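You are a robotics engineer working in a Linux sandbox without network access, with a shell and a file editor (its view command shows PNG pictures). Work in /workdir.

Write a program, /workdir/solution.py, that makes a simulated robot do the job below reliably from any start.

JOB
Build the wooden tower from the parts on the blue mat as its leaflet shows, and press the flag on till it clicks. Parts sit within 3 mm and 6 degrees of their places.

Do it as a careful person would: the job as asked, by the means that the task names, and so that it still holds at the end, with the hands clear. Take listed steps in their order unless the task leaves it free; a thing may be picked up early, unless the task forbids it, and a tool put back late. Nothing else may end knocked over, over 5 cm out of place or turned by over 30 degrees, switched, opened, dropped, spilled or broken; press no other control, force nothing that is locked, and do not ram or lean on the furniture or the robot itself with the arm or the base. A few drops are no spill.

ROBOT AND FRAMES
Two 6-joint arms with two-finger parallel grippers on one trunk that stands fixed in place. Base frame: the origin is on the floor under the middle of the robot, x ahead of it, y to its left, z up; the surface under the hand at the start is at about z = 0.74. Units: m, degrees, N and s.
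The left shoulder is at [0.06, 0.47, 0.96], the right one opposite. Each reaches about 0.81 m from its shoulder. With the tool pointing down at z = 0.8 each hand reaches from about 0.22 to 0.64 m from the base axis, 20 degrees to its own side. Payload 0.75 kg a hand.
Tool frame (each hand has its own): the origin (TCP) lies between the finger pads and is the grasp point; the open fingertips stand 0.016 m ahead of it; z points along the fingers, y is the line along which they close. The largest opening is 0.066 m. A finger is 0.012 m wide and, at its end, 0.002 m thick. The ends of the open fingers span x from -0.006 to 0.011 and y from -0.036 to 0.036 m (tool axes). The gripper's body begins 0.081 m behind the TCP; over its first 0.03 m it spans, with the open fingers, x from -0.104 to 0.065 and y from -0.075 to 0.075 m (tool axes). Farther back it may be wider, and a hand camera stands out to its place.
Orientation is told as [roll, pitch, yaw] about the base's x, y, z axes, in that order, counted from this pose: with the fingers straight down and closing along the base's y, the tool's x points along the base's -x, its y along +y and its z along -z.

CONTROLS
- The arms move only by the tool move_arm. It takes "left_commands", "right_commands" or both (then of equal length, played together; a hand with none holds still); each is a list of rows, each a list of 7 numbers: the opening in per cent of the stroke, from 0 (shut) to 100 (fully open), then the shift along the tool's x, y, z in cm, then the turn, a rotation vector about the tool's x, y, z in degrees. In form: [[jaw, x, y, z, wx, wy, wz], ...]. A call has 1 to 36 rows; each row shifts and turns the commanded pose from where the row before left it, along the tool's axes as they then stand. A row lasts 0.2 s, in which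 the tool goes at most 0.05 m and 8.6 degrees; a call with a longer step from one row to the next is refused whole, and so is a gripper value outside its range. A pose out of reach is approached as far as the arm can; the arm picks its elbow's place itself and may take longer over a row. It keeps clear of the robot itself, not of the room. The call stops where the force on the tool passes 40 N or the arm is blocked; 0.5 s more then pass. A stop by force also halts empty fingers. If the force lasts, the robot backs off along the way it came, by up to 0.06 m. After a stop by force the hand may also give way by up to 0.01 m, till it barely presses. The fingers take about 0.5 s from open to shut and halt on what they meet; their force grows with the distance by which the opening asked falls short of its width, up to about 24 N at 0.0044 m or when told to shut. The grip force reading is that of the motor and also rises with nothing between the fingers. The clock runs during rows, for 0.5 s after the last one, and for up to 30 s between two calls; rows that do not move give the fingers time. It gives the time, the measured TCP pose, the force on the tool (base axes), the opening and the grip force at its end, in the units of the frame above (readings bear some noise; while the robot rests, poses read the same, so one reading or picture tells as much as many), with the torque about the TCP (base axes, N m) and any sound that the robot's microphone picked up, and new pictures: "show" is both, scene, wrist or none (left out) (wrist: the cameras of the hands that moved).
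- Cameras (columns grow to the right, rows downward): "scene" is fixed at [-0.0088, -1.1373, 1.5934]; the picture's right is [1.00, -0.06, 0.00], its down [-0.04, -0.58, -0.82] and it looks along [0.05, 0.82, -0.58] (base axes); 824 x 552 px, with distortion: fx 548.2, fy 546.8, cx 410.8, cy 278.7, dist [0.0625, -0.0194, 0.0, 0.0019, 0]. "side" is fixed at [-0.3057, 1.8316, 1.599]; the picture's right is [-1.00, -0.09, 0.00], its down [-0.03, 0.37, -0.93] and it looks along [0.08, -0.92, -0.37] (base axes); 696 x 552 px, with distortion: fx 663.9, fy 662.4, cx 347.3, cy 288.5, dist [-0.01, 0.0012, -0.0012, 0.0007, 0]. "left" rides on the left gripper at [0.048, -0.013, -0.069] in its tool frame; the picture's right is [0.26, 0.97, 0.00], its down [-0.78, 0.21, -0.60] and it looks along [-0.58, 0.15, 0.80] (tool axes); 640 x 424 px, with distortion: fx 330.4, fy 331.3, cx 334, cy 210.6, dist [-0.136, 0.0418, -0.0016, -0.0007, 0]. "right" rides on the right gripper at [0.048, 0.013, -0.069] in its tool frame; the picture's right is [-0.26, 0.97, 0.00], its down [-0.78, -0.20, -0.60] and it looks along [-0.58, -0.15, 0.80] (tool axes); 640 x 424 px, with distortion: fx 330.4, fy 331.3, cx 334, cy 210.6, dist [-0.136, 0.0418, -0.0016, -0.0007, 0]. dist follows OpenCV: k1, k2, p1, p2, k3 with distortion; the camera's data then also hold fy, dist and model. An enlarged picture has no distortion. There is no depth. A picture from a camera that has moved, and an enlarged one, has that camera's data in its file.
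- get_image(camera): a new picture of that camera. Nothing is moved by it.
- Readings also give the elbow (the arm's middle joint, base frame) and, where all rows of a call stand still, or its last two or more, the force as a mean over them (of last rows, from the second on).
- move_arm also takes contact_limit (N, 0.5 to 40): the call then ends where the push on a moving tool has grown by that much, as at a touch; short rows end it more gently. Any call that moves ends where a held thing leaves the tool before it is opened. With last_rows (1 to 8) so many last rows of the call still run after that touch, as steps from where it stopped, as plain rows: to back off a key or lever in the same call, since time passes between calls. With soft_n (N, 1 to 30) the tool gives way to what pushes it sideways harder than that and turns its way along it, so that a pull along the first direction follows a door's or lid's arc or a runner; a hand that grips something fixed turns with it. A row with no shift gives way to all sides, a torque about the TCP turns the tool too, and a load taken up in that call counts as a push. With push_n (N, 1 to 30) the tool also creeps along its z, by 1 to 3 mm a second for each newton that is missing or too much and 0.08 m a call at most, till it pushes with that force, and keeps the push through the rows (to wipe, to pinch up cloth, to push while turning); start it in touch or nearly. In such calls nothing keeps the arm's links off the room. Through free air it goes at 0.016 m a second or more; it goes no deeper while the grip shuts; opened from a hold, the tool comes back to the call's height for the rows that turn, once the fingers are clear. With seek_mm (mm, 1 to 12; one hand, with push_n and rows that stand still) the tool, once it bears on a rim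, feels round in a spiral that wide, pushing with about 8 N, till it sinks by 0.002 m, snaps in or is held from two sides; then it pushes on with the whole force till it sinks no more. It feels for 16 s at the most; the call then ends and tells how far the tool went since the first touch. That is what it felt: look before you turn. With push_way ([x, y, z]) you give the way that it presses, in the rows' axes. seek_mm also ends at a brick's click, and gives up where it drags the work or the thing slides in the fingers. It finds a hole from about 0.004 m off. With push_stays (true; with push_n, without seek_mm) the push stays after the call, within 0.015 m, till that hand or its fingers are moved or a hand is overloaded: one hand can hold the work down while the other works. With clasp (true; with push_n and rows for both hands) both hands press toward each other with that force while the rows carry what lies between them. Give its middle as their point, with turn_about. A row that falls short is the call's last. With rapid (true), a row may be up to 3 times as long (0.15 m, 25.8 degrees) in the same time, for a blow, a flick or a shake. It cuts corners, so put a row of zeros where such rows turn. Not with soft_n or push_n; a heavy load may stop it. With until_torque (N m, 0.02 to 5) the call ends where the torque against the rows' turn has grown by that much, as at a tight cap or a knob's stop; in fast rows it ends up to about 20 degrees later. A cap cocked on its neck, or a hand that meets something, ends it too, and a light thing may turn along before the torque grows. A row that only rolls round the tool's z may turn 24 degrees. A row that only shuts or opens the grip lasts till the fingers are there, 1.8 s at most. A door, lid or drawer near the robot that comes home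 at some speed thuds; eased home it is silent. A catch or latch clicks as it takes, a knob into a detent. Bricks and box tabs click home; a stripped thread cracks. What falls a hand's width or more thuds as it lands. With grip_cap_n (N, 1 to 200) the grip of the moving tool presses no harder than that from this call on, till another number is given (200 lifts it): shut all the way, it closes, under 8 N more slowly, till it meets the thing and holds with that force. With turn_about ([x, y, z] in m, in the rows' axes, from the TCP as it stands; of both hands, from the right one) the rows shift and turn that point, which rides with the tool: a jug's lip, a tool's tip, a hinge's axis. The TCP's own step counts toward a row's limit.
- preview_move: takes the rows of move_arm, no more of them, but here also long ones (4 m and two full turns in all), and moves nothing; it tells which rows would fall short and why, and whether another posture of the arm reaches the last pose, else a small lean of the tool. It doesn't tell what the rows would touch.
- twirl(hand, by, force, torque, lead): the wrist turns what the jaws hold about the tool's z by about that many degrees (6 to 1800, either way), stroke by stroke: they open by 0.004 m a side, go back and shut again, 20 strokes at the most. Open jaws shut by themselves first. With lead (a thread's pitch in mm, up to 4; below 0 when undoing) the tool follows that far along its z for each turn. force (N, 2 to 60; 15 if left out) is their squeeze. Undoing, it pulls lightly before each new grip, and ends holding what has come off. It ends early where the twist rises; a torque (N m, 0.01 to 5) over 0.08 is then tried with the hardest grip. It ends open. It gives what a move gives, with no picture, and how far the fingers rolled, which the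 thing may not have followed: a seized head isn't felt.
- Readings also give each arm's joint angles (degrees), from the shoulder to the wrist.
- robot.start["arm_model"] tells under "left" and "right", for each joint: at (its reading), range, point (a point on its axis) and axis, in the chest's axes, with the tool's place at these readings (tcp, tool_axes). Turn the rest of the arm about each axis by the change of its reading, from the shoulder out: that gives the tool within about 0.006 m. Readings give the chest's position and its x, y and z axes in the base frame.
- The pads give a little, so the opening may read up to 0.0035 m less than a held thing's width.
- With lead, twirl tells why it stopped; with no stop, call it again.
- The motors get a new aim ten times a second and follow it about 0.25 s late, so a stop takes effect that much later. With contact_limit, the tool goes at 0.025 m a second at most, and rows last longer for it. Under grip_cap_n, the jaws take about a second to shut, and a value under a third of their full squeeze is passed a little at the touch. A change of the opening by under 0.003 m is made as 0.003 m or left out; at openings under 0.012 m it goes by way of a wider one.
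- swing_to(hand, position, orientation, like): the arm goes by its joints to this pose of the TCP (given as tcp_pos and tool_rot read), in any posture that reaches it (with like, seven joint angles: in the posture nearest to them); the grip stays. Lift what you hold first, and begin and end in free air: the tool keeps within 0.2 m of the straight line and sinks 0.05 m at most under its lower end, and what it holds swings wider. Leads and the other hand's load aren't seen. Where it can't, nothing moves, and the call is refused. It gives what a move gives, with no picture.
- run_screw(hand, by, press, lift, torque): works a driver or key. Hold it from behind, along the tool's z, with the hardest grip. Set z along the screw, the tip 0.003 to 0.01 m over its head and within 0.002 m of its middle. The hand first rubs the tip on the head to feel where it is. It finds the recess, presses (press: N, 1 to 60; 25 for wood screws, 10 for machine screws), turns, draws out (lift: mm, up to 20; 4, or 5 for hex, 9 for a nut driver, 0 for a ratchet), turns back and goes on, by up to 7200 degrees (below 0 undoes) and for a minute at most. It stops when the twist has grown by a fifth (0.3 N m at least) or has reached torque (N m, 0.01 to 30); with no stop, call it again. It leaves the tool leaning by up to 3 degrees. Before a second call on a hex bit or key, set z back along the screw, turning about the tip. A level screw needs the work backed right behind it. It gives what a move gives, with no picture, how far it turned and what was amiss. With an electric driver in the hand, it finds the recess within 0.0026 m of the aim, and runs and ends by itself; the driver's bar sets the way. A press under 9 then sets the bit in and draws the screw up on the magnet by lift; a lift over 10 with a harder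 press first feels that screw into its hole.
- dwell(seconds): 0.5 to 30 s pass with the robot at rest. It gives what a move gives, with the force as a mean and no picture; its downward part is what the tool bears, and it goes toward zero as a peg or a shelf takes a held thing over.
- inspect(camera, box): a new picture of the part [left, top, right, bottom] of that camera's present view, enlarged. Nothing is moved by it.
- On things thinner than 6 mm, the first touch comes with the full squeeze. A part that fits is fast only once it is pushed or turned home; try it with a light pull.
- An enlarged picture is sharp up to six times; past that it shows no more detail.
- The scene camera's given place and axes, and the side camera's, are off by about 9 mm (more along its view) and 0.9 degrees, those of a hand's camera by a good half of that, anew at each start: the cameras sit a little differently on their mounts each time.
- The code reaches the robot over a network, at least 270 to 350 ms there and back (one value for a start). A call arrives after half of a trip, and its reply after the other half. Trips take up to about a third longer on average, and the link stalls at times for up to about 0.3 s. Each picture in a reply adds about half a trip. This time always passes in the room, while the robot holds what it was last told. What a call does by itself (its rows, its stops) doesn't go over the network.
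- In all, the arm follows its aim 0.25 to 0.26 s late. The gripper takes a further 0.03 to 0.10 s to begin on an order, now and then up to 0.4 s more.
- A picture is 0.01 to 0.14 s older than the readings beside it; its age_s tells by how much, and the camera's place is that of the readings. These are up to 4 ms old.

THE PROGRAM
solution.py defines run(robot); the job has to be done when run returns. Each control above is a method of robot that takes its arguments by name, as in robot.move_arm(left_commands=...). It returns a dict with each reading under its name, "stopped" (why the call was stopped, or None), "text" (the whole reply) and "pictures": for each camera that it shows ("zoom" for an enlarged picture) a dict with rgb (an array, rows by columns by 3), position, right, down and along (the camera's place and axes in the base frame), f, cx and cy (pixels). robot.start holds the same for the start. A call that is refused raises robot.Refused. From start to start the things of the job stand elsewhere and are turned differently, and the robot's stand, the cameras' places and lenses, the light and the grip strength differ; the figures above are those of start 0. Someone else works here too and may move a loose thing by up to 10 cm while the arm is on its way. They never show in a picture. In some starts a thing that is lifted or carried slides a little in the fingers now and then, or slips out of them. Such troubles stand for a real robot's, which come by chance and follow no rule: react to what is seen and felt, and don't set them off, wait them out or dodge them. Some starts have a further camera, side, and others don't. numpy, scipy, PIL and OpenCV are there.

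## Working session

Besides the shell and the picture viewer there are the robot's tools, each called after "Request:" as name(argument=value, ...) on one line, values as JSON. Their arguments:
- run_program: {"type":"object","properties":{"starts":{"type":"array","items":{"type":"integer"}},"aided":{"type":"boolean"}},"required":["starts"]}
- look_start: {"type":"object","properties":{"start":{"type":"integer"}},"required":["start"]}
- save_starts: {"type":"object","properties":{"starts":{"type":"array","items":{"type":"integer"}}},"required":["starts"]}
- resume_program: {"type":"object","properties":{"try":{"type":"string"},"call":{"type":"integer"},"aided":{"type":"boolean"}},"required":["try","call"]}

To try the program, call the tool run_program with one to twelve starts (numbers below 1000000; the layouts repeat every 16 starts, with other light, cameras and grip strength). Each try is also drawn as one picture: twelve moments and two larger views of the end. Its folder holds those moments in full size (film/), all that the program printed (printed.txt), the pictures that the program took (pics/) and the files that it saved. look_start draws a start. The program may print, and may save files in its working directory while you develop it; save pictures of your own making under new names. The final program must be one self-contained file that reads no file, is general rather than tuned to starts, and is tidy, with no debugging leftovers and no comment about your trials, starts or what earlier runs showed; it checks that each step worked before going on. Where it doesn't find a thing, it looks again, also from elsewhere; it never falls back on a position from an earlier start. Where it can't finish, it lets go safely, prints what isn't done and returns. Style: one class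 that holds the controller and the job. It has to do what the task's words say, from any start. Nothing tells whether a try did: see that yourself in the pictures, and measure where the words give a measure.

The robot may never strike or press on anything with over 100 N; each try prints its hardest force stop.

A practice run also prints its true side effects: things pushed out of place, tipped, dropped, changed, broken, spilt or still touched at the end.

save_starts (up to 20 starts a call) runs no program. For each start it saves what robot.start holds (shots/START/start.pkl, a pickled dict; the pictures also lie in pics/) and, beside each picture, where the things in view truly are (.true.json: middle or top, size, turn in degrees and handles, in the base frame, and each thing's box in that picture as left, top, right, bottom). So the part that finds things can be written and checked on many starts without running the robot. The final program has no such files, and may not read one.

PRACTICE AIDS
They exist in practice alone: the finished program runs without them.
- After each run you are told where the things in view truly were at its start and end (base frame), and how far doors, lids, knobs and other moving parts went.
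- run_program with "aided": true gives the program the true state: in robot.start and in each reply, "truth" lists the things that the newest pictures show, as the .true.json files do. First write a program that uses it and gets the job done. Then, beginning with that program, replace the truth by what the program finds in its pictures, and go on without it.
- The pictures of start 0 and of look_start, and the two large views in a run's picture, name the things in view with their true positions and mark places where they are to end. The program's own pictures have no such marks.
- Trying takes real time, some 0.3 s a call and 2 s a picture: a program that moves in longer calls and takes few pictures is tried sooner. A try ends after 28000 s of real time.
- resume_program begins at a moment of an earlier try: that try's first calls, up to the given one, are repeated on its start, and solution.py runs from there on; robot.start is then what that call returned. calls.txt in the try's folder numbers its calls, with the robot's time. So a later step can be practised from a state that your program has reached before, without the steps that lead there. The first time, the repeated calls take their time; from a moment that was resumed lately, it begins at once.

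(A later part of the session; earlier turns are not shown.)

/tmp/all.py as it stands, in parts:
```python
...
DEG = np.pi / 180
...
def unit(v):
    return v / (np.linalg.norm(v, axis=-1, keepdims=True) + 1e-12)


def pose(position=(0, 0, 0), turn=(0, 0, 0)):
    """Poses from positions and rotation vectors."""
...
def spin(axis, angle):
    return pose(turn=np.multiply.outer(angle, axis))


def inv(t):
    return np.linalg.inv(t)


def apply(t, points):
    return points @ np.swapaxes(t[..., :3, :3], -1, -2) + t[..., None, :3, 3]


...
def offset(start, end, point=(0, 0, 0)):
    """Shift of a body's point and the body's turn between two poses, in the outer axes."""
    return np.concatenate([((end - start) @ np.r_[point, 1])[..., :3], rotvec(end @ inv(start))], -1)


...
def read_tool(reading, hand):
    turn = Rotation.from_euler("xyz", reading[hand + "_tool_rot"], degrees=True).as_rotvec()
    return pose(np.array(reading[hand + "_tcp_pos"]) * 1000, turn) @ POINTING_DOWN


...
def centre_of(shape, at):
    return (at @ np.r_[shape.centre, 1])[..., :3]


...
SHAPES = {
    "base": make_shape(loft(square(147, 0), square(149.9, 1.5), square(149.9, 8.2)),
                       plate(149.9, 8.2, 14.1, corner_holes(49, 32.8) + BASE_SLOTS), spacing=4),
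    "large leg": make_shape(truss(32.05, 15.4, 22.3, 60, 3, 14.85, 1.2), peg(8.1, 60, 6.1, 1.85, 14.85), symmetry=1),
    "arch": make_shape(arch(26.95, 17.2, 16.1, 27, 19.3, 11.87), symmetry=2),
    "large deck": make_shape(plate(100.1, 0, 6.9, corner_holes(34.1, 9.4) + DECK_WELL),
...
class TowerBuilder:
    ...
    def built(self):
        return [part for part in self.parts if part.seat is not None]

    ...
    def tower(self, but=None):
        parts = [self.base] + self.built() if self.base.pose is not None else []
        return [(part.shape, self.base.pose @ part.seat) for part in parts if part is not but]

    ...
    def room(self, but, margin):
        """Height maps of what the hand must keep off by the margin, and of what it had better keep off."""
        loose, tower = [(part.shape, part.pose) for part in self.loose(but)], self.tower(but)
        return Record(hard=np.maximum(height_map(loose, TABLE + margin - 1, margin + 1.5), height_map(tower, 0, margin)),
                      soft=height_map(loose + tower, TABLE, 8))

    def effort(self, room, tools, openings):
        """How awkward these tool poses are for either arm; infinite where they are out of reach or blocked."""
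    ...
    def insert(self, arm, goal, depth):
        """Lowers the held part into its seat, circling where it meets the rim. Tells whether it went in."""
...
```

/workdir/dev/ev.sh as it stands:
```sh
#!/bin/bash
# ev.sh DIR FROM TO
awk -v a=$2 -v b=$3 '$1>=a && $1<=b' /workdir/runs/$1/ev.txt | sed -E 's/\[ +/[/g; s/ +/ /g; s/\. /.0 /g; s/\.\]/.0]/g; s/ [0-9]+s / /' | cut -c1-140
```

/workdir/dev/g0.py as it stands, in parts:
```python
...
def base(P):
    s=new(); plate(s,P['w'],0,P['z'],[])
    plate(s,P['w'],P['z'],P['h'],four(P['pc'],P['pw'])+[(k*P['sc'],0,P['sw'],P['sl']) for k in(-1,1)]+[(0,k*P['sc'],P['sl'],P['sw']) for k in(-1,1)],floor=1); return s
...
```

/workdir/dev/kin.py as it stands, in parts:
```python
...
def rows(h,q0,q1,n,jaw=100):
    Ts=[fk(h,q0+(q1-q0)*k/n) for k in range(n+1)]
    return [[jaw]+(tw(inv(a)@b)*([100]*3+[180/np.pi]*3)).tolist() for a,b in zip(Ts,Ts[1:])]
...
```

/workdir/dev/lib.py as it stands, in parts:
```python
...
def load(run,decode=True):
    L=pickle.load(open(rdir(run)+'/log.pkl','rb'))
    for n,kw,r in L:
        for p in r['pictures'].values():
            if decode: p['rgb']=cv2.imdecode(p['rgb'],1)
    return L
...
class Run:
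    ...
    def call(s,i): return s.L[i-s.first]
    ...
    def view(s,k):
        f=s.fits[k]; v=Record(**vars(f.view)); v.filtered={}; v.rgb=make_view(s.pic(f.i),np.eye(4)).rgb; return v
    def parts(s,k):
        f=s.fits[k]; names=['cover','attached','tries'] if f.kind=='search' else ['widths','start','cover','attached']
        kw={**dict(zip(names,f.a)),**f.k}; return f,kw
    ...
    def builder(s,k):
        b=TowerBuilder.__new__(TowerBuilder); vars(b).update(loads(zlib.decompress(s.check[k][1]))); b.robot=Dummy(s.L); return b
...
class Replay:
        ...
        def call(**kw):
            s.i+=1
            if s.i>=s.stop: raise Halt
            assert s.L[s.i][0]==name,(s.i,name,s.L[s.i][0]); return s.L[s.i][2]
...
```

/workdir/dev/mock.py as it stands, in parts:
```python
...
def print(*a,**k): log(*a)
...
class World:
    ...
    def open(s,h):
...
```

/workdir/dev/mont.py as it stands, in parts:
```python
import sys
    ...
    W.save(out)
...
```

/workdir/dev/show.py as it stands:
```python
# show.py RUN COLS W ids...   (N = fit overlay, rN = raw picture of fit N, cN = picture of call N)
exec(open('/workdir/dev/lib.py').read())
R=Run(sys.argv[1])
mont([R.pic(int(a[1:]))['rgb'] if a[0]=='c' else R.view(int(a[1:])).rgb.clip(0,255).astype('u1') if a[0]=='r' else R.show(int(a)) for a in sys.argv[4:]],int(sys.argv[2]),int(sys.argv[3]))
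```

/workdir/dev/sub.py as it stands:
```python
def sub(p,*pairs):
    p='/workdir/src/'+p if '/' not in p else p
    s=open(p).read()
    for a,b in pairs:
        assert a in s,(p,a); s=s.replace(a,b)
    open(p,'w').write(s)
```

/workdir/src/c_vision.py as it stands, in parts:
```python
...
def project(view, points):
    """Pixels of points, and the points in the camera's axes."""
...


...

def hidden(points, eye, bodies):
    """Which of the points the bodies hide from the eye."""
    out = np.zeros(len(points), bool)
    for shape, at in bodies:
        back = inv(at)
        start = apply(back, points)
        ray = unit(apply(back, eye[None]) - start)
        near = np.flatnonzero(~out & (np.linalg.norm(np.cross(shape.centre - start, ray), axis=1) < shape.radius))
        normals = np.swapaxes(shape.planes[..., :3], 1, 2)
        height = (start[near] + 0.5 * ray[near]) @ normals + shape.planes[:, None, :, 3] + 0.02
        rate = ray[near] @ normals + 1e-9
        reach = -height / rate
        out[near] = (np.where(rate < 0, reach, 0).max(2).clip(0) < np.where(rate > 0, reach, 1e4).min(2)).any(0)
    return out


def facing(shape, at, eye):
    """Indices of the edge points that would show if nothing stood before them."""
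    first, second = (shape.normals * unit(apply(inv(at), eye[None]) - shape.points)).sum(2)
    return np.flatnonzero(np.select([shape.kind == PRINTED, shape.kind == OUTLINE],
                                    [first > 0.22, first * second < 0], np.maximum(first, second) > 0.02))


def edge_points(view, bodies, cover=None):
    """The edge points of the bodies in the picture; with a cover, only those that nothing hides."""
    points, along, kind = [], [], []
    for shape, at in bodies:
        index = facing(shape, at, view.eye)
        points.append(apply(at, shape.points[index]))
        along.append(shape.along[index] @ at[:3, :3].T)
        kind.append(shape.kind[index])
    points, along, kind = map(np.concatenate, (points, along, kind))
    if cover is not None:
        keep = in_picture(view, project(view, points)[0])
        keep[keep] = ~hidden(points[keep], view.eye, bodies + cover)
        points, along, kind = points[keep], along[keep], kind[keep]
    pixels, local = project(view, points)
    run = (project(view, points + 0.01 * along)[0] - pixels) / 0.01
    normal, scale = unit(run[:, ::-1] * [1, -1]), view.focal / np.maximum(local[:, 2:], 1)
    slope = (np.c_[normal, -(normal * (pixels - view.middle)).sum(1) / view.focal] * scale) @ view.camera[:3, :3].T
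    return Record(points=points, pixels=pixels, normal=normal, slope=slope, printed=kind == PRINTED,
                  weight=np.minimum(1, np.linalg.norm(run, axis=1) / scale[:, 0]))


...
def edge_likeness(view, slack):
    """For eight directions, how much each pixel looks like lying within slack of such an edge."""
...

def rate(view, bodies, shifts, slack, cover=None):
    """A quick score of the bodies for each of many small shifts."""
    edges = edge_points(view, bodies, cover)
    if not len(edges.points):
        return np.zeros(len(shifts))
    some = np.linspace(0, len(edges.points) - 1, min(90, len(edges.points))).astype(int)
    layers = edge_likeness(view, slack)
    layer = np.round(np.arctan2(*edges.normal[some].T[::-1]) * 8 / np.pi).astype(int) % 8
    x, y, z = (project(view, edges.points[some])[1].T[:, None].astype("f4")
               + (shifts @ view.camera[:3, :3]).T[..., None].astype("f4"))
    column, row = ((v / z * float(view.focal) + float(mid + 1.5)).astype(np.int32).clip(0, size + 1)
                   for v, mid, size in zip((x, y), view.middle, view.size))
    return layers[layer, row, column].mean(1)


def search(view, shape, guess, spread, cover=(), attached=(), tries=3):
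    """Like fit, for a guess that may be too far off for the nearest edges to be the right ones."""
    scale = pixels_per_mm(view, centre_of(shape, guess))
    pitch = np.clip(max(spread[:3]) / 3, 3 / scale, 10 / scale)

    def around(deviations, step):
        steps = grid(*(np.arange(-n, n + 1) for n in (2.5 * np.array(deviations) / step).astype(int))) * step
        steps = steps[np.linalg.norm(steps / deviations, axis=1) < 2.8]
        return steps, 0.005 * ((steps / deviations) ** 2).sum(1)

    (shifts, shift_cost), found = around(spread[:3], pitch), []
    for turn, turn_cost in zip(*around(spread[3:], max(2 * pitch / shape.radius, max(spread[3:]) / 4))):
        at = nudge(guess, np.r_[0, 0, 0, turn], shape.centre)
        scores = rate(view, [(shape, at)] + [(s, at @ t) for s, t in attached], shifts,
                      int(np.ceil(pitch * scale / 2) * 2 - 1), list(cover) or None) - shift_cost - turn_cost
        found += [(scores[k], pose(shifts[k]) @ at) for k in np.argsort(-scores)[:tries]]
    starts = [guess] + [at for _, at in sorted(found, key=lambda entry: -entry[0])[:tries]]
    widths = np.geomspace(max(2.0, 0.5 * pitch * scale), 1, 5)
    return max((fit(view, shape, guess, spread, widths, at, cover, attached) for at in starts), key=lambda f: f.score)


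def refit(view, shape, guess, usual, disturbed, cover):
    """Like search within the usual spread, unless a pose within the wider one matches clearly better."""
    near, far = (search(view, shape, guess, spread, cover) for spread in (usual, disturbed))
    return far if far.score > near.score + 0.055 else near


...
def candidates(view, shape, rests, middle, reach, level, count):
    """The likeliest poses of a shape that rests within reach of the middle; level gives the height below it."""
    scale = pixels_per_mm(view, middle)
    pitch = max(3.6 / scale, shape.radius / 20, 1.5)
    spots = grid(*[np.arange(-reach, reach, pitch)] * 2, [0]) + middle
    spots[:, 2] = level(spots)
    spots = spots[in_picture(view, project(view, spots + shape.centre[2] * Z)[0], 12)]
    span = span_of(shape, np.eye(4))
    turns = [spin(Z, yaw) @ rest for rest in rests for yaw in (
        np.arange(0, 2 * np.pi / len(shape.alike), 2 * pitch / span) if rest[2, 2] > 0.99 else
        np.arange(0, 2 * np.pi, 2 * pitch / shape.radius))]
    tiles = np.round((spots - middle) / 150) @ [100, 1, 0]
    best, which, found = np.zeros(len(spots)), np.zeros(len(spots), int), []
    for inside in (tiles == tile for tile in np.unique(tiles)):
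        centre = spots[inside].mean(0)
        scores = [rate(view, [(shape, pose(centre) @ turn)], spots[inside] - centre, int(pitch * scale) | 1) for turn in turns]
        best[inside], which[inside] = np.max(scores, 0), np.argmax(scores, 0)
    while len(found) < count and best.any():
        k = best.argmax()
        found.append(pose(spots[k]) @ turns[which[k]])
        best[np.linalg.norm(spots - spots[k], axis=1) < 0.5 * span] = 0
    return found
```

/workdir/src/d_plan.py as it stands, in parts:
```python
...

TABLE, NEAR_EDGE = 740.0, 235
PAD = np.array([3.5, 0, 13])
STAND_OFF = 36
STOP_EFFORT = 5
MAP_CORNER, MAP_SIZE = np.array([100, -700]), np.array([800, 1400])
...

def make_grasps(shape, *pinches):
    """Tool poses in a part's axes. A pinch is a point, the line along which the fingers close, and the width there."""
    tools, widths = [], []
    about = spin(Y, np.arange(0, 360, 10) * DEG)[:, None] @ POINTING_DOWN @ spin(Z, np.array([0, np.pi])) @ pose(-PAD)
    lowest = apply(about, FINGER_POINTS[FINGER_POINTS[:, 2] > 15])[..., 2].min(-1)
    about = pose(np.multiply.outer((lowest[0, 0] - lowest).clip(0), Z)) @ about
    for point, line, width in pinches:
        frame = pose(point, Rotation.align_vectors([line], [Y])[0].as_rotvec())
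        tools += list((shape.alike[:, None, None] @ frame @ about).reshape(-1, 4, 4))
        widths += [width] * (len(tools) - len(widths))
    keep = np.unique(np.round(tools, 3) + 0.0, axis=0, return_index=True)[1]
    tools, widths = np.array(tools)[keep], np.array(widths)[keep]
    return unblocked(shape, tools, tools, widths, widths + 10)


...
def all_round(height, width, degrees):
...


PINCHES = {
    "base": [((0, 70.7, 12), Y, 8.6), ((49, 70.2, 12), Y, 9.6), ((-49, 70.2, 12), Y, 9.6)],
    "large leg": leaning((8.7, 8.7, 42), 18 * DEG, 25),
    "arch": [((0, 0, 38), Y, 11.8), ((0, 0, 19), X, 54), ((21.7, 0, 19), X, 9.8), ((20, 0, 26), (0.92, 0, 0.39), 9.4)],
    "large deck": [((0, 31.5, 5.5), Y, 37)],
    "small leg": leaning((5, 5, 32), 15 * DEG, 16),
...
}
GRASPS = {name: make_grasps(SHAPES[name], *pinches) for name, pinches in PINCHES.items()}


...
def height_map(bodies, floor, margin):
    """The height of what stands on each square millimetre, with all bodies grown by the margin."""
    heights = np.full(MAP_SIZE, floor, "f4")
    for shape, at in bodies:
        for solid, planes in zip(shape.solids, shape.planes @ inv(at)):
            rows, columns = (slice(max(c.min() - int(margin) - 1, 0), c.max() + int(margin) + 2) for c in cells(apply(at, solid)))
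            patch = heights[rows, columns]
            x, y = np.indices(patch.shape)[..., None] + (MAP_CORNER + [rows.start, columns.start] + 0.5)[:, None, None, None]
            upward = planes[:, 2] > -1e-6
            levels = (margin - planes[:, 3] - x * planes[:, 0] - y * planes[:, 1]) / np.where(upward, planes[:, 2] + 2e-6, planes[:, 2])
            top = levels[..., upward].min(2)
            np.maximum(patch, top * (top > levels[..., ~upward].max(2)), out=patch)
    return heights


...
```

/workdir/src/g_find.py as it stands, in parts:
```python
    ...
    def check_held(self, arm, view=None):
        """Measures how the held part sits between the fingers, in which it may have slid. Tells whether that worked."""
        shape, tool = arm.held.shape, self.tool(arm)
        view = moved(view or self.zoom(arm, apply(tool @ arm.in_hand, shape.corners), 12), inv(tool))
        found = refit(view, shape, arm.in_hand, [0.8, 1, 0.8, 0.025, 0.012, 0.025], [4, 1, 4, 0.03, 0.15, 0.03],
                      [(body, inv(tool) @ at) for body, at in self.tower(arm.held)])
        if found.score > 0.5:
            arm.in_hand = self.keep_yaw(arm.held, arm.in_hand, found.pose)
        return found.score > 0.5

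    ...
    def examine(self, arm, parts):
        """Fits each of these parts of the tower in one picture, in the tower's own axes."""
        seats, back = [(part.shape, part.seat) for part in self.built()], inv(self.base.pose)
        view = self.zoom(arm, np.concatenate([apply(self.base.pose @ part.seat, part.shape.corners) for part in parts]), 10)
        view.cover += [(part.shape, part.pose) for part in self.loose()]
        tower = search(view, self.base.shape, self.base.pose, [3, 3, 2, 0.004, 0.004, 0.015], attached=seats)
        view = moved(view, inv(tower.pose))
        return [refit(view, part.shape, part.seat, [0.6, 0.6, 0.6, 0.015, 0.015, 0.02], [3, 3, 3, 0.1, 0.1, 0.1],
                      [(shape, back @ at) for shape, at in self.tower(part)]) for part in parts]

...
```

```bash
cd /workdir; f(){ dev/ev.sh 022_start$1 $2 $3 | grep -v "examine\|mv miss\|CHECKPOINT" | cut -c1-115; echo; }; f 33 215 275; f 33 378 410; f 39 240 250;  f 39 320 385; f 39 626 700; f 40 722 760
```

```text
215 #75 leave_seated search large leg sc 0.76 seen 0.98 [0.0 0.4 -0.3 0.0 0.2 0.1]
215 pick left large leg at [618.0 141.0] tilt 20 effort 2.1
217 #76 check search large leg sc 0.75 seen 1.00 [1.9 -0.4 -0.0 0.4 0.4 0.3]
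221 seat left large leg 
221 sight left large leg [49.0 -49.0 8.0] y90.0
222 !! [] stopped in row 10 (left hand): the held thing left the tool; the commanded pose is now the measured one
222 anchor left
223 RAISE RuntimeError('the large leg has slipped out')
223 audit
228 find_missing
232 pick left large leg at [600.0 67.0] tilt 26 effort 3.2 ->stop
234 #88 check search large leg sc 0.76 seen 1.00 [1.1 -0.8 0.7 0.1 -0.1 -0.0 ]
237 set_down left [472.3 217.4 761.0 ] y132.4
239 #89 check_held refit large leg sc 0.81 seen 1.00 [-7.0 1.2 5.5 -0.4 3.8 -4.6]
241 release left
244 #90 check search large leg sc 0.80 seen 1.00 [-0.4 -0.1 -0.1 -0.4 1.2 0.1]
244 pick left large leg at [494.0 182.0] tilt 8 effort 11.6 ->stop
246 #91 check search large leg sc 0.80 seen 1.00 [0.2 -0.4 0.6 -0.3 -0.1 0.1]
249 set_down left [527.1 118.1 761.0 ] y-69.5
252 #92 check_held refit large leg sc 0.78 seen 0.95 [0.0 -0.1 -0.2 0.4 -0.8 -0.3]
254 release left
257 #93 check search large leg sc 0.74 seen 1.00 [-0.1 0.1 0.2 0.1 1.1 -0.1]
257 pick left large leg at [520.0 168.0] tilt 43 effort 5.6 ->stop
259 #94 check search large leg sc 0.82 seen 1.00 [-0.3 -1.2 -1.2 -0.7 -0.0 -0.7]
262 set_down left [456.1 135.7 745.1] y80.0
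265 #95 check_held refit large leg sc 0.84 seen 0.86 [0.3 0.3 -0.2 0.6 0.3 0.5]
267 release left
270 #96 check search large leg sc 0.20 seen 1.00 [0.4 4.9 -0.7 -0.9 0.6 1.4]
270 RAISE RuntimeError('the large leg is not where it was')
270 audit
275 find_missing

381 set_down left [470.0 170.0 740.0] y100.0
382 !! [] stopped in row 9 (left hand): the held thing left the tool; the commanded pose is now the measured one
382 anchor left
383 RAISE RuntimeError('the arch has slipped out')
383 audit
388 find_missing
392 pick left arch at [634.0 296.0] tilt 10 effort 19.6 ->stop
394 #185 check search arch sc 0.75 seen 0.90 [1.1 -1.0 2.6 -0.3 0.2 0.1]
397 set_down left [448.5 108.5 746.2] y-3.8
399 #186 check_held refit arch sc 0.44 seen 0.59 [-9.9 0.0 3.9 -2.7 13.0 -2.1]
401 release left
404 #187 check search arch sc 0.43 seen 0.82 [-0.5 4.8 1.4 -0.9 1.1 2.1]
404 RAISE RuntimeError('the arch is not where it was')
404 audit
409 find_missing

243 release left
246 #122 check search base sc 0.85 seen 0.44 [3.8 0.4 -2.3 -0.2 -0.1 0.9]
246 pick left large leg at [499.0 198.0] tilt 18 effort 1.3
248 #123 check search large leg sc 0.09 seen 1.00 [-2.3 -2.6 1.8 -0.2 0.4 -2.5]
248 RAISE RuntimeError('the large leg is not where it was')
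248 find_missing

324 seat left large leg 
324 sight left large leg [49.0 49.0 8.0] y180.0
325 !! [] stopped in row 6 (left hand): the held thing left the tool; the commanded pose is now the measured one
325 anchor left
326 RAISE RuntimeError('the large leg has slipped out')
326 audit
331 find_missing
335 pick left large leg at [607.0 316.0] tilt 8 effort 13.9 ->stop
337 #157 check search large leg sc 0.79 seen 1.00 [0.9 -1.4 0.3 -0.4 0.7 -0.2]
342 set_down left [581.1 169.3 761.0 ] y-169.6
343 !! [] stopped in row 6 (left hand): the held thing left the tool; the commanded pose is now the measured one
343 anchor left
344 RAISE RuntimeError('the large leg has slipped out')
344 audit
349 find_missing
353 pick left large leg at [583.0 323.0] tilt 8 effort 13.6 ->stop
355 #170 check search large leg sc 0.79 seen 1.00 [3.1 -3.0 1.0 0.0 0.1 -0.1]
357 #171 check search large leg sc 0.78 seen 1.00 [-0.0 0.1 0.0 -0.1 0.2 0.0 ]
361 set_down left [586.0 221.5 760.9] y-159.8
363 #172 check_held refit large leg sc 0.78 seen 0.87 [-0.2 0.1 -0.1 0.1 0.2 0.2]
365 release left
368 #173 check search large leg sc 0.80 seen 1.00 [-0.2 0.2 0.1 0.0 0.5 -0.1]
368 pick left large leg at [558.0 267.0] tilt 45 effort 5.7 ->stop
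370 #174 check search large leg sc 0.82 seen 1.00 [0.1 -1.1 -1.0 -0.7 -0.3 -0.2]
373 set_down left [493.1 64.5 745.1] y20.0
376 #175 check_held refit large leg sc 0.83 seen 0.83 [-0.6 1.0 -0.2 0.6 -0.3 0.8]
378 release left
381 #176 check search large leg sc 0.30 seen 1.00 [0.3 4.4 -4.2 -1.1 2.2 -0.9]
381 RAISE RuntimeError('the large leg is not where it was')
381 audit

627 pick right wide shaft at [439.0 -116.0] tilt 10 effort 1.0
629 #373 check search wide shaft sc 0.82 seen 1.00 [0.8 1.6 0.6 -0.1 -0.0 0.2]
632 seat right wide shaft 
632 sight right wide shaft [0.0 0.0 128.0] y90.0
633 !! ['heard: thud'] stopped in row 11 (right hand): the held thing left the tool; the commanded pose is now the 
633 anchor right
634 RAISE RuntimeError('the wide shaft has slipped out')
634 audit
640 find_missing
684 #411 review search dome sc 0.09 seen 1.00 [-5.7 -0.8 -1.5 0.2 0.0 -0.1]

729 -> True
730 #414 check_held refit narrow shaft sc 0.78 seen 0.91 [-0.2 -0.4 0.1 1.9 -1.3 0.1]
731 sight right narrow shaft [0.0 0.0 208.0] y-90.0
733 #415 check_held refit narrow shaft sc 0.80 seen 0.91 [0.0 0.1 -0.2 -0.3 -0.3 -0.2]
733 #416 sight search base sc 0.58 seen 0.28 [0.2 -0.4 -0.0 -0.2 -0.1 0.1]
733 #417 sight search middle shaft sc 0.41 seen 0.72 [-2.1 -0.4 0.2 0.0 -0.1 1.6]
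733 RAISE RuntimeError('the tower is not where it was')
733 put_aside right
734 set_down right [290.0 -180.0 740.0] y60.0
735 !! ['heard: thud'] stopped in row 8 (right hand): the held thing left the tool; the commanded pose is now the m
735 anchor right
736 RAISE RuntimeError('the narrow shaft has slipped out')
736 find_base
739 #418 find_base fit base sc 0.75 seen 0.50 [-0.8 -2.2 1.3 -0.5 0.1 -0.2]
739 #419 find_base fit base sc 0.78 seen 0.42 [0.6 -0.7 0.9 -0.4 0.0 -0.8]
739 #420 find_base fit base sc 0.46 seen 0.51 [0.1 -6.4 1.6 0.1 -0.0 -6.1]
739 #421 find_base fit base sc 0.29 seen 0.40 [1.8 11.6 -0.0 -0.1 0.1 2.3]
739 #422 find_base fit base sc 0.30 seen 0.50 [0.2 -0.3 1.5 0.1 -0.2 1.7]
739 #423 find_base fit base sc 0.31 seen 0.48 [-8.7 1.2 -0.6 -0.0 -0.2 7.2]
739 #424 find_base fit base sc 0.38 seen 0.50 [-2.4 5.5 0.7 0.3 -0.1 -2.5]
739 #425 find_base fit base sc 0.37 seen 0.15 [-2.6 -4.1 -0.1 0.0 -0.0 2.3]
739 #426 find_base fit base sc 0.50 seen 0.48 [0.8 1.0 1.0 1.1 -0.0 3.2]
739 audit
750 find_missing
753 pick right narrow shaft at [301.0 -149.0] tilt 45 effort 5.7
756 #467 check search narrow shaft sc 0.80 seen 1.00 [-0.5 0.8 -0.6 -0.2 0.1 -0.1]
```

```bash
cd /workdir; cat > /tmp/a.py <<'E'
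exec(open('/workdir/dev/lib.py').read())
for run,i in (('22.39',633),('22.40',735),('22.41',699),('22.33',222),('22.33',382),('22.36',390),('22.39',325),('22.39',343)):
    R=Run(run); n,kw,r=R.call(i); h=list(kw)[0].split('_')[0]; prev=[R.call(j)[2] for j in range(i-4,i) if h+'_tcp_pos' in R.call(j)[2]][-1]
    T=read_tool(prev,h); P=[T[:3,3]]
    for row in kw[h+'_commands']: T=T@pose(np.array(row[1:4])*10,np.array(row[4:])*DEG); P.append(T[:3,3])
    k=int(r['stopped'].split()[3]); P=np.array(P)
    print(run,'rows',len(P)-1,'stop',k,'start',P[0].round(),'stop at',np.array(r[h+'_tcp_pos'])*1e3,'end',P[-1].round(),'steps',np.linalg.norm(np.diff(P,axis=0),axis=1)[:k].round()[-8:])
R=Run('22.39'); b0=R.builder([k for k,c in enumerate(R.check) if c[0]<=627][-1]); b=R.builder(len(R.check)-1)
for p,q in zip(b0.parts,b.parts):
    if p.pose is not None: print(p.name,p.pose[:3,3].round(),None if q.pose is None else (q.pose[:3,3].round(),q.pose[2,:3].round(1)))
E
python3 /tmp/a.py; python3 dev/mont.py 2 800 runs/022_start39/film/09* runs/022_start39/film/11*
```

```text
22.39 rows 21 stop 11 start [ 435. -118.  781.] stop at [ 436.9 -117.3  941.4] end [356.  23. 934.] steps [20. 20. 20. 20. 20. 21. 10. 14.]
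22.40 rows 18 stop 8 start [ 364.   -1. 1037.] stop at [354.2 -55.7 953.1] end [ 287. -187.  823.] steps [ 7.  7.  9. 12. 17. 21. 26. 29.]
22.41 rows 34 stop 32 start [ 328. -146.  768.] stop at [ 473.8  -27.8 1134. ] end [ 475.  -32. 1166.] steps [26. 23. 20. 17. 14. 12. 10.  8.]
22.33 rows 16 stop 10 start [621. 133. 797.] stop at [529.3  32.2 834.7] end [398. -57. 850.] steps [20. 15. 15. 16. 25. 34. 41. 44.]
22.33 rows 14 stop 9 start [655. 312. 780.] stop at [562.9 212.4 799.4] end [470. 165. 801.] steps [23. 14. 14. 16. 25. 34. 39. 38.]
22.36 rows 29 stop 6 start [ 628. -194.  760.] stop at [ 626.4 -193.3  853.6] end [286.  86. 856.] steps [18. 21. 27. 20. 20. 20.]
22.39 rows 23 stop 6 start [662. 232. 799.] stop at [664.3 230.7 876.5] end [355. 102. 819.] steps [ 8. 23. 20. 20. 20. 15.]
22.39 rows 15 stop 6 start [608. 312. 769.] stop at [606.7 306.2 809.3] end [560. 208. 777.] steps [ 8. 22. 20. 12. 14. 19.]
wide shaft [ 438. -117.  740.] (array([ 762., -143.,  758.]), array([-1. ,  0. , -0.1]))
middle shaft [340. 139. 740.] (array([340., 139., 740.]), array([-0.,  0.,  1.]))
narrow shaft [450. 290. 741.] (array([450., 290., 741.]), array([ 0., -0.,  1.]))
cabin [ 410. -181.  740.] (array([ 410., -181.,  740.]), array([ 0., -0.,  1.]))
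dome [ 701. -188.  742.] (array([ 724., -221.,  740.]), array([0., 0., 1.]))
flag [ 533. -221.  741.] (array([ 533., -221.,  741.]), array([-0.3,  0.9, -0. ]))
```

View /workdir/pics/m.png

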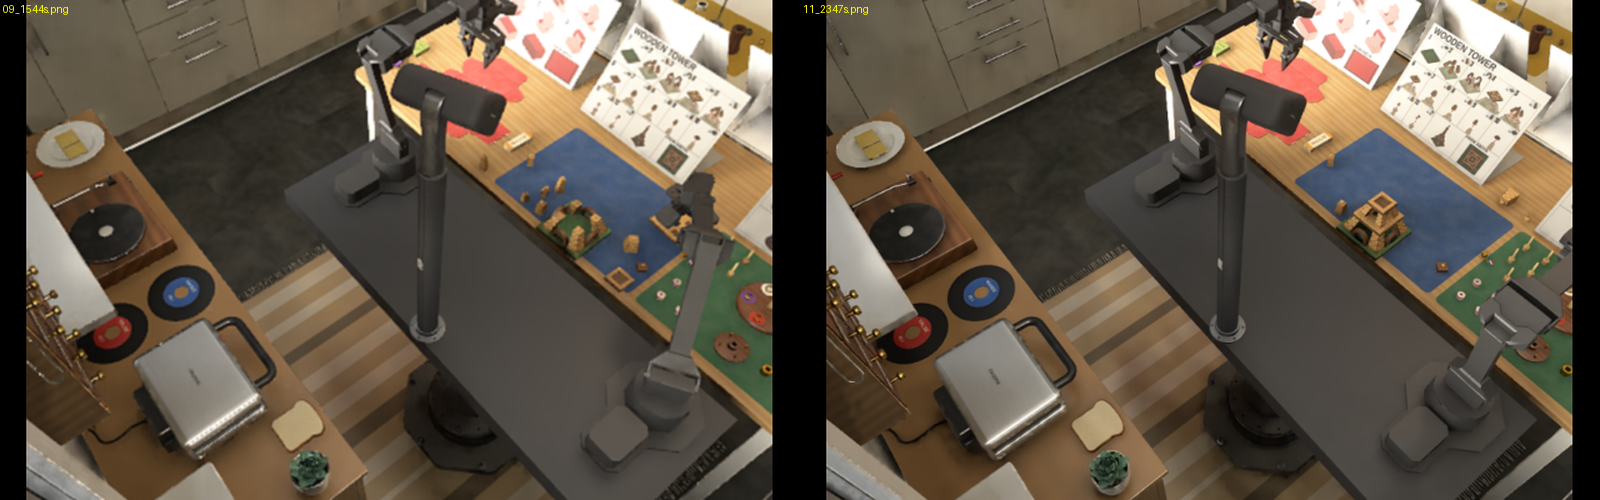

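```bash
cd /workdir; dev/ev.sh 022_start40 705 731 | cut -c1-120; python3 dev/show.py 22.40 3 520 414 417 r417; cp pics/m.png pics/a.png; python3 dev/show.py 22.33 3 520 602 r603 186; python3 dev/mont.py 1 1560 pics/a.png pics/m.png;  cat > /tmp/a.py <<'E'
exec(open('/workdir/dev/lib.py').read())
R=Run('22.33'); b=R.builder(len(R.check)-1); p=b.parts[-1].pose; print(p.round(2), centre_of(SHAPES['flag'],inv(b.base.pose)@p))
E
python3 /tmp/a.py
```

```text
705 mv miss [-5.4 -1.9 7.2 -0.2 0.2 0.9] F [11.3, 15.5, 3.4] w 14.7
706 mv miss [-4.4 -1.6 4.4 -0.5 0.3 0.9] F [-1.1, -1.6, 4.7] w 14.7
707 mv miss [-4.9 0.7 2.5 -0.5 0.6 0.0 ] F [6.3, 7.1, 8.5] w 14.7
708 mv miss [-5.4 -1.7 3.6 -0.7 0.4 0.7] F [2.7, 4.7, -3.3] w 14.7
709 mv miss [-5.2 -1.2 -2.7 -1.1 1.3 0.4] F [-3.5, -4.4, 0.1] w 14.7
710 mv miss [-3.9 -1.5 6.6 -0.5 -0.1 0.8] F [12.6, 16.3, 4.1] w 14.7
711 mv miss [-4.4 -0.9 3.4 -0.5 1.0 -0.3] F [0.8, 2.4, 4.0] w 14.7
712 mv miss [-3.6 -2.5 1.0 -1.0 0.5 0.6] F [6.0, 7.9, 1.2] w 14.7
713 mv miss [-5.0 0.1 4.7 -0.4 0.4 0.6] F [5.3, 5.8, 7.4] w 14.7
714 mv miss [-2.6 -1.0 3.3 -0.4 0.3 -0.4] F [9.6, 9.2, 9.6] w 14.7
715 mv miss [-4.6 -1.6 18.0 -0.1 0.2 1.2] F [-2.9, -4.2, -1.2] w 14.7
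716 mv miss [-1.9 -2.1 -3.3 -0.9 0.8 -0.4] F [9.6, 12.3, 8.7] w 14.7
717 mv miss [-3.8 -3.5 1.2 -1.2 0.9 0.4] F [0.2, 1.0, -4.6] w 14.7
718 mv miss [-3.5 -2.2 5.1 -0.6 0.6 0.7] F [9.4, 11.5, 2.0] w 14.7
719 mv miss [-1.7 -3.0 4.0 -0.7 0.5 -0.3] F [4.7, 5.1, 1.8] w 14.7
720 mv miss [-3.3 0.2 4.8 0.1 0.4 0.2] F [7.7, 11.3, 9.8] w 14.7
721 mv miss [-4.9 -1.0 1.5 -0.7 0.9 -0.0 ] F [3.1, 2.7, 4.5] w 14.7
722 mv miss [-3.3 -3.2 2.9 -1.1 0.3 0.4] F [5.4, 7.0, -0.7] w 14.7
723 mv miss [-4.6 -1.9 -1.5 -0.8 0.7 0.7] F [1.0, 1.6, 3.0] w 14.7
724 mv miss [-0.7 0.9 14.4 0.5 -0.4 0.2] F [-6.2, -5.9, -4.4] w 14.7
725 mv miss [-3.8 -1.3 1.9 -0.5 0.6 0.7] F [3.3, 2.7, 3.5] w 14.7
726 mv miss [-2.7 -2.5 1.6 -0.8 0.6 -0.1] F [5.6, 6.3, 2.1] w 14.7
727 mv miss [-4.3 -0.6 4.6 -0.3 0.5 0.5] F [2.0, 2.9, 6.9] w 14.7
728 mv miss [-4.5 -1.5 -1.1 -1.0 0.6 0.0 ] F [-3.2, -6.0, 0.1] w 14.9
729 mv miss [-4.3 -1.2 5.5 -0.3 0.3 0.6] F [12.5, 14.6, 2.6] w 14.9
729 -> True
730 #414 check_held refit narrow shaft sc 0.78 seen 0.91 [-0.2 -0.4 0.1 1.9 -1.3 0.1]
731 sight right narrow shaft [0.0 0.0 208.0] y-90.0
[[ -0.71   0.7   -0.07 688.12]
 [ -0.15  -0.06   0.99 -52.67]
 [  0.69   0.71   0.15 740.13]
 [  0.     0.     0.     1.  ]] [316.53 -29.8    7.17]
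```

View /workdir/pics/m.png

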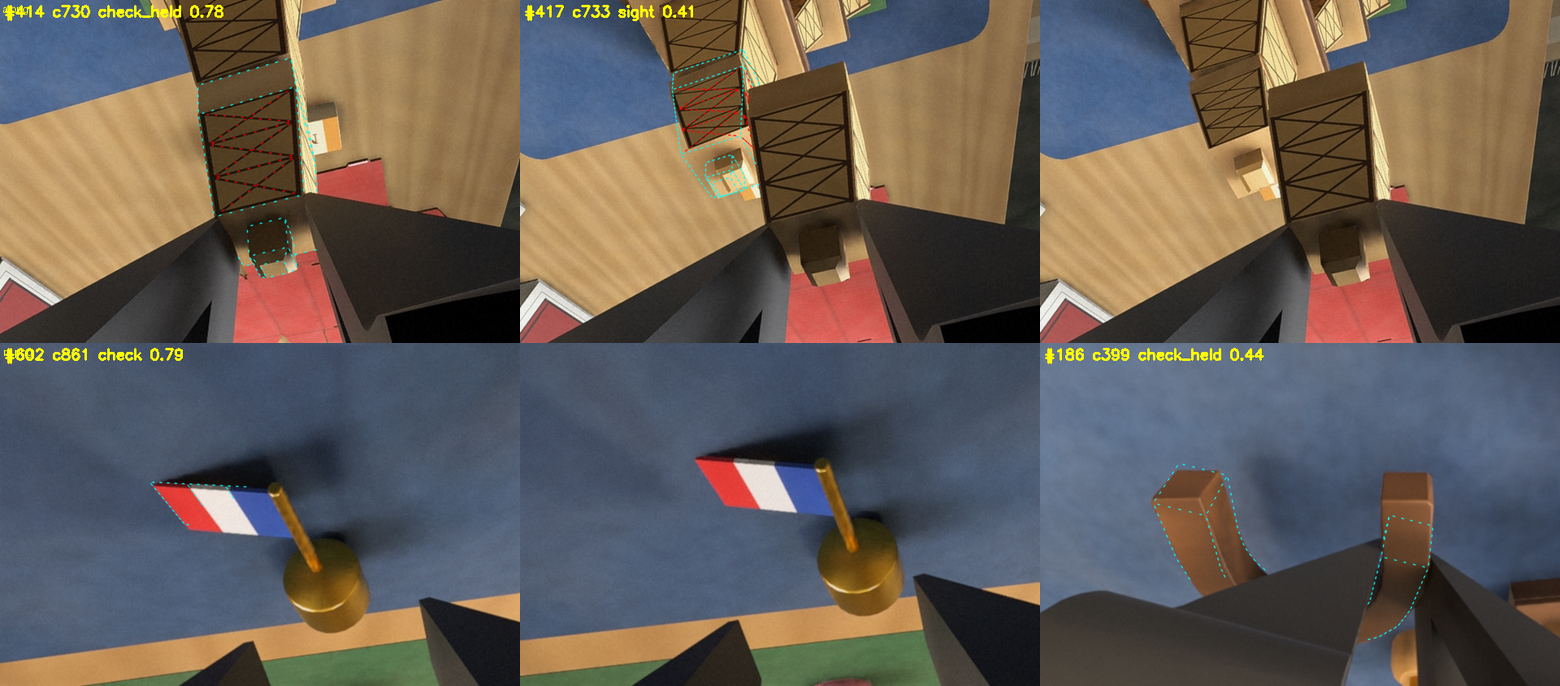

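```bash
cd /workdir; cp -r src keep/src_v2; cat > /tmp/a.py <<'E'
import sys; sys.path.insert(0,'/workdir/dev')
from sub import sub
s=open('/workdir/src/c_vision.py').read()
old=s[s.index('def hidden('):s.index('def facing(')]
sub('c_vision.py',(old,'''def hidden(points, eye, bodies):
    """Which of the points the bodies hide from the eye."""
    out, rays, lengths = np.zeros(len(points), bool), unit(eye - points), np.linalg.norm(eye - points, axis=1)
    for shape, at in bodies:
        centre = centre_of(shape, at) - eye
        near = np.flatnonzero(~out & (centre @ centre - (rays @ centre) ** 2 < shape.radius ** 2))
        if len(near):
            planes = np.swapaxes(shape.planes, 0, 1) @ inv(at)
            closing = planes[..., :3] @ rays[near].T + 1e-9
            reach = (planes @ np.r_[eye, 1] + 0.02)[..., None] / closing
            enters, leaves = np.where(closing > 0, reach, 0).max(0), np.where(closing < 0, reach, 1e4).min(0)
            out[near] = (enters.clip(0) < np.minimum(leaves, lengths[near] - 0.5)).any(0)
    return out


'''))
s=open('/workdir/src/c_vision.py').read()
old=s[s.index('def rate('):s.index('def search(')]
sub('c_vision.py',(old,'''def rate(view, edges, shifts, slack, motion=np.eye(4)):
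    """A quick score of edge points that are moved by a pose and then by each of many small shifts."""
    if not len(edges.points):
        return np.zeros(len(shifts))
    some = np.linspace(0, len(edges.points) - 1, min(90, len(edges.points))).astype(int)
    pixels, local = project(view, apply(motion, edges.points[some] + [0 * edges.along[some], edges.along[some]]))
    run = pixels[1] - pixels[0]
    layer = np.round(np.arctan2(-run[:, 0], run[:, 1]) * 8 / np.pi).astype(np.int32) % 8
    x, y, z = local[0].T[:, None].astype("f4") + (shifts @ view.camera[:3, :3]).T[..., None].astype("f4")
    column, row = ((v / z * float(view.focal) + float(mid + 1.5)).astype(np.int32).clip(0, int(size) + 1)
                   for v, mid, size in zip((x, y), view.middle, view.size))
    layers = edge_likeness(view, slack)
    return layers.take((layer * layers.shape[1] + row) * layers.shape[2] + column).mean(1)


'''),
("return Record(points=points, pixels=pixels, normal=normal,","return Record(points=points, along=along, pixels=pixels, normal=normal,"),
('''    (shifts, shift_cost), found = around(spread[:3], pitch), []
''','''    (shifts, shift_cost), found = around(spread[:3], pitch), []
    edges = edge_points(view, [(shape, guess)] + [(s, guess @ t) for s, t in attached], list(cover))
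'''),
('''        scores = rate(view, [(shape, at)] + [(s, at @ t) for s, t in attached], shifts,
                      int(np.ceil(pitch * scale / 2) * 2 - 1), list(cover) or None) - shift_cost - turn_cost
        found += [(scores[k], pose(shifts[k]) @ at) for k in np.argsort(-scores)[:tries]]
    starts = [guess] + [at for _, at in sorted(found, key=lambda entry: -entry[0])[:tries]]
''','''        scores = rate(view, edges, shifts, int(np.ceil(pitch * scale / 2) * 2 - 1), at @ inv(guess)) - shift_cost
        found += [(scores[k] - turn_cost, shifts[k], at) for k in np.argsort(-scores)[:tries]]
    starts = [guess] + [pose(shift) @ at for _, shift, at in sorted(found, key=lambda entry: -entry[0])[:tries]]
'''),
("scores = [rate(view, [(shape, pose(centre) @ turn)], spots[inside] - centre, int(pitch * scale) | 1) for turn in turns]",
"""scores = [rate(view, edge_points(view, [(shape, pose(centre) @ turn)]), spots[inside] - centre, int(pitch * scale) | 1)
                  for turn in turns]"""))
E
python3 /tmp/a.py; cat > dev/refit.py <<'E'
# refit.py STEP RUNS : recompute recorded fits with the present code; compare
import os; os.environ['OMP_NUM_THREADS']='1'; os.environ['OPENBLAS_NUM_THREADS']='1'; os.environ['PAR']='1'
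exec(open('/workdir/dev/lib.py').read()); cv2.setNumThreads(1)
import collections
step=int(sys.argv[1]); T=collections.Counter(); N=collections.Counter(); rows=[]
for run in sys.argv[2:]:
  R=Run(run); last=None
  for k,f in enumerate(R.fits):
    if f.i%step and (f.ctx=='examine' or f.kind!='refit'): continue
    if last is None or last[0]!=f.i: v=R.view(k); last=(f.i,v.rgb,v.filtered)
    v=Record(**{**vars(f.view),'rgb':last[1],'filtered':last[2]}); t=time.process_time()
    if f.kind=='refit':
        near,far=(search(v,f.shape,f.guess,sp,f.a[1]) for sp in (f.spread,f.a[0])); r=far if far.score>near.score+.055 else near
        rows.append((run,k,f.ctx,SHID[id(f.shape)],near.score,far.score,near.seen,offset(near.pose,far.pose,f.shape.centre)*U,offset(f.guess,r.pose)*U))
    else: r=globals()[f.kind](v,f.shape,f.guess,f.spread,*f.a,**f.k)
    T[f.ctx,f.kind]+=time.process_time()-t; N[f.ctx,f.kind]+=1; d=offset(f.r.pose,r.pose,f.shape.centre)*U
    if abs(r.score-f.r.score)>.04 and max(r.score,f.r.score)>.55 and f.r.seen>.25: print(run,k,f.ctx,SHID[id(f.shape)],'%.2f->%.2f seen %.2f->%.2f'%(f.r.score,r.score,f.r.seen,r.seen),d.round(1))
print({k:(N[k],round(T[k]/N[k],2)) for k in T}); pickle.dump(rows,open('/tmp/refit_%s.pkl'%sys.argv[2],'wb'))
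E
(timeout 550 python3 dev/refit.py 4 22.37 22.33 22.47 > /tmp/r1.txt 2>&1 & timeout 550 python3 dev/refit.py 4 22.40 22.39 22.32 > /tmp/r2.txt 2>&1; wait); cat /tmp/r1.txt /tmp/r2.txt
```

```text
22.47 128 check_held arch 0.81->0.74 seen 0.73->0.84 [ 0.1 -0.5  0.8  1.1 -5.9  0.3]
{('identify', 'search'): (35, 0.2), ('review', 'search'): (2, 0.17), ('check_held', 'refit'): (148, 0.33), ('check', 'search'): (23, 0.21), ('sight', 'search'): (48, 0.19), ('leave_seated', 'search'): (14, 0.26), ('examine', 'search'): (31, 0.65), ('examine', 'refit'): (256, 0.83), ('find_hole', 'search'): (1, 0.21), ('find_hole', 'fit'): (6, 0.01)}
{('identify', 'search'): (52, 0.1), ('check', 'search'): (33, 0.24), ('check_held', 'refit'): (132, 0.33), ('sight', 'search'): (28, 0.16), ('leave_seated', 'search'): (19, 0.27), ('examine', 'search'): (21, 0.65), ('examine', 'refit'): (168, 0.7), ('review', 'search'): (1, 0.14)}
```

```bash
cd /workdir; cat > /tmp/a.py <<'E'
import pickle,glob,numpy as np
np.set_printoptions(precision=1,suppress=True,linewidth=200)
rows=sum([pickle.load(open(f,'rb')) for f in glob.glob('/tmp/refit_*.pkl')],[])
for ctx in('check_held','examine'):
    r=[x for x in rows if x[2]==ctx and x[6]>.25]; n=np.array([x[4] for x in r]); print(ctx,len(r),np.percentile(n,[2,10,25,50,75,90])*100)
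    for x in r:
        if x[5]>x[4]+.04 and x[5]>.55: print('  ',x[0],x[1],x[3],'%.2f %.2f seen %.2f'%x[4:7],x[7])
E
python3 /tmp/a.py;  dev/ev.sh 022_start47 0 9999 | grep -A12 "#128 " | cut -c1-110
```

```text
check_held 280 [69.1 74.5 77.2 79.2 80.5 81.7]
   22.33 89 large leg 0.41 0.81 seen 0.94 [-4.3  0.1  3.9 -2.4  2.7 -3.9]
   22.33 129 arch 0.70 0.74 seen 0.68 [-1.6 -0.8  1.6  1.7  4.3  0.6]
   22.33 656 flag 0.52 0.81 seen 0.96 [ 2.9  0.9 -6.1  2.6  4.4 -0.1]
   22.33 659 flag 0.70 0.80 seen 0.98 [ 0.4  0.5 -1.4 -0.8  3.7  2.8]
   22.47 128 arch 0.74 0.78 seen 0.84 [ 0.1  0.4 -0.6 -0.8  3.9 -0.2]
   22.47 135 arch 0.66 0.76 seen 0.59 [ 0.1  0.3  2.6  0.7 -1.4 -0. ]
   22.40 514 cabin 0.75 0.81 seen 1.00 [-0.4 -0.5  1.5  1.   1.3  0.7]
examine 350 [67.2 71.  74.2 76.6 79.1 81.4]
   22.33 147 arch 0.68 0.72 seen 0.48 [ 0.7 -0.6 -0.7  0.3  0.7  0. ]
310 #128 check_held refit arch sc 0.81 seen 0.73 [1.7 0.4 -1.0 -0.9 6.0 -0.8]
311 sight right arch [0.0 -60.0 8.0] y0.0
313 #129 check_held refit arch sc 0.77 seen 0.76 [0.3 -0.2 1.1 0.2 -0.1 0.2]
313 #130 sight search base sc 0.77 seen 0.23 [-0.1 0.5 1.5 -0.3 0.1 -0.1]
313 #131 sight search base sc 0.83 seen 0.12 [-0.2 -0.3 0.0 0.3 0.1 0.3]
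313 -> [364.1 -59.4 749.5] y-0.1
313 insert right [364.1 -59.4 749.5] y-0.1 6
314 mv miss [-0.8 1.1 -1.0 -0.1 0.2 -0.1] F [-1.3, 0.6, -5.2] w 11.2
315 mv miss [-0.9 0.5 -0.6 -0.0 0.2 0.0 ] F [0.5, 1.7, 3.2] w 11.2
316 mv miss [-0.9 0.1 -1.4 -0.1 0.2 0.1] F [0.0, -0.4, 4.1] w 11.2
317 mv miss [-1.1 -0.7 -1.0 -0.3 0.3 0.0 ] F [-0.2, 1.1, -5.4] w 11.2
318 mv miss [-0.5 -0.0 -0.8 -0.1 0.1 -0.2] F [5.4, 7.1, -4.4] w 11.2
319 mv miss [0.0 0.8 1.1 0.0 0.0 -0.0 ] F [-0.3, 0.4, 6.2] w 11.2
```

```bash
cd /workdir; cat > /tmp/a.py <<'E'
import sys; sys.path.insert(0,'/workdir/dev')
from sub import sub
sub('c_vision.py',('''def refit(view, shape, guess, usual, disturbed, cover):
    """Like search within the usual spread, unless a pose within the wider one matches clearly better."""
    near, far = (search(view, shape, guess, spread, cover) for spread in (usual, disturbed))
    return far if far.score > near.score + 0.055 else near
''','''def refit(view, shape, guess, usual, disturbed, cover, enough):
    """Like search within the usual spread. If that scores less than enough, a clearly better pose in the wider one."""
    near = search(view, shape, guess, usual, cover)
    far = near if near.score > enough or near.seen < 0.2 else search(view, shape, guess, disturbed, cover)
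    return far if far.score > near.score + 0.055 else near
'''))
sub('g_find.py',("for body, at in self.tower(arm.held)])","for body, at in self.tower(arm.held)], 0.77)"),
("for shape, at in self.tower(part)]) for part in parts]","for shape, at in self.tower(part)], 0.7) for part in parts]"))
sub('d_plan.py',("TABLE, NEAR_EDGE = 740.0, 235\n","TABLE, NEAR_EDGE = 740.0, 235\nTRUNK_FRONT, TRUNK_TOP = 180, 848\n"),
('''    heights = np.full(MAP_SIZE, floor, "f4")
''','''    heights = np.full(MAP_SIZE, floor, "f4")
    heights[:TRUNK_FRONT - MAP_CORNER[0]] = TRUNK_TOP
'''),
("def make_grasps(shape, *pinches):","def make_grasps(shape, pinches, spare=10):"),
("widths, widths + 10)","widths, widths + spare)"),
("GRASPS = {name: make_grasps(SHAPES[name], *pinches) for name, pinches in PINCHES.items()}\n",
"GRASPS = {name: make_grasps(SHAPES[name], pinches) for name, pinches in PINCHES.items()}\nPRESSES = make_grasps(SHAPES[\"flag\"], all_round(17.5, 2, range(60, 121, 10)), spare=6)\n"))
E
python3 /tmp/a.py; cat > /tmp/b.py <<'E'
exec(open('/workdir/dev/lib.py').read())
R=Run('22.37'); b=R.builder(len(R.check)-4); print(len(b.built()),b.base.pose[:3,3])
dome=b.parts[-2]; room=b.room(dome,2); G=GRASPS['dome']
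for site in ([355,20],[385,0],[415,60]):
  b.base.pose=pose([*site,TABLE]); room=b.room(dome,2)
  yaws=np.arange(0,360,10); print(site)
  for k,t in enumerate(G.tools):
    if abs(t[1,1])<.999 or t[0,2]<-1e-6 or t[2,2]>-.3: continue
    c=b.effort(room,b.base.pose@pose(254*Z)@spin(Z,yaws*DEG)@t,np.full(36,29.))
    print('  tilt %2.0f cam %+d'%(np.degrees(np.arccos(-t[2,2])),np.sign(t[1,1])),' '.join(''.join('.' if not np.isfinite(x) else str(min(9,int(x))) for x in row) for row in c))
print(len(PRESSES.tools))
E
python3 /tmp/b.py
```

```text
19 [364.04  17.09 740.  ]
[355, 20]
  tilt  0 cam +1 .................................... ....................................
  tilt 10 cam +1 2........................31112222221 ....................................
  tilt 20 cam +1 115....................3211111222211 ..222222112.........................
  tilt 30 cam +1 122....................3321112333321 2223333211123.......................
  tilt 40 cam +1 222...................43322222443322 22233332222246.....................3
  tilt 50 cam +1 3345..................54343334565343 33435544333435.....................3
  tilt 60 cam +1 4456..................66544458..7544 44456..8544456....................74
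  tilt 70 cam +1 .................................... ....................................
  tilt 70 cam -1 .................................... ....................................
  tilt 60 cam -1 4456..................66554459..7554 44556..9544556....................74
  tilt 50 cam -1 3335..................54333334.65333 333355.4333335.....................3
  tilt 40 cam -1 222...................43322223.53322 222334.3222235.....................3
  tilt 30 cam -1 112...................73321122.93321 212335.321123.......................
  tilt 20 cam -1 113....................3221113..2211 .22229.41114........................
  tilt 10 cam -1 16......................422224..3321 ....................................
  tilt  0 cam -1 .................................... ....................................
[385, 0]
  tilt  0 cam +1 .................................... ....................................
  tilt 10 cam +1 .................................... ....................................
  tilt 20 cam +1 ..........................2112222223 .2222222112.........................
  tilt 30 cam +1 2.......................921112333321 2123333211129.......................
  tilt 40 cam +1 22......................422222333322 2223333222224......................2
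  tilt 50 cam +1 335....................5343334455343 33435544333435....................53
  tilt 60 cam +1 445....................6544456..7544 44456..5544456....................54
  tilt 70 cam +1 .................................... ....................................
  tilt 70 cam -1 .................................... ....................................
  tilt 60 cam -1 446....................6554457..7554 44556..6544556....................64
  tilt 50 cam -1 334....................5333334655333 33335553333335....................43
  tilt 40 cam -1 22......................422223.94322 22234..222224......................2
  tilt 30 cam -1 24......................421122..3321 21233..211124......................3
  tilt 20 cam -1 ..........................1113..2222 .1223..2111.........................
  tilt 10 cam -1 .................................... ....................................
  tilt  0 cam -1 .................................... ....................................
[415, 60]
  tilt  0 cam +1 .................................... ....................................
  tilt 10 cam +1 3.........................4112222221 ....................................
  tilt 20 cam +1 112.....................321111222211 ....................................
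  tilt 30 cam +1 1124....................321112333321 .....86.............................
  tilt 40 cam +1 2224...................4322222343322 ..34333223..........................
  tilt 50 cam +1 3344...................5343334465443 .3434544333.........................
  tilt 60 cam +1 4445...................6544445...654 54456..55445........................
  tilt 70 cam +1 .................................... ....................................
  tilt 70 cam -1 .................................... ....................................
  tilt 60 cam -1 4455...................6554446...654 54556..65446........................
  tilt 50 cam -1 3334...................53333334.5433 .33356.33335........................
  tilt 40 cam -1 2224...................43222224.4322 ..334..3225.........................
  tilt 30 cam -1 1124...................63211124.4321 ....4..3............................
  tilt 20 cam -1 112.....................3211126.5211 ....................................
  tilt 10 cam -1 24.......................92223..9332 ....................................
  tilt  0 cam -1 .................................... ....................................
154
```

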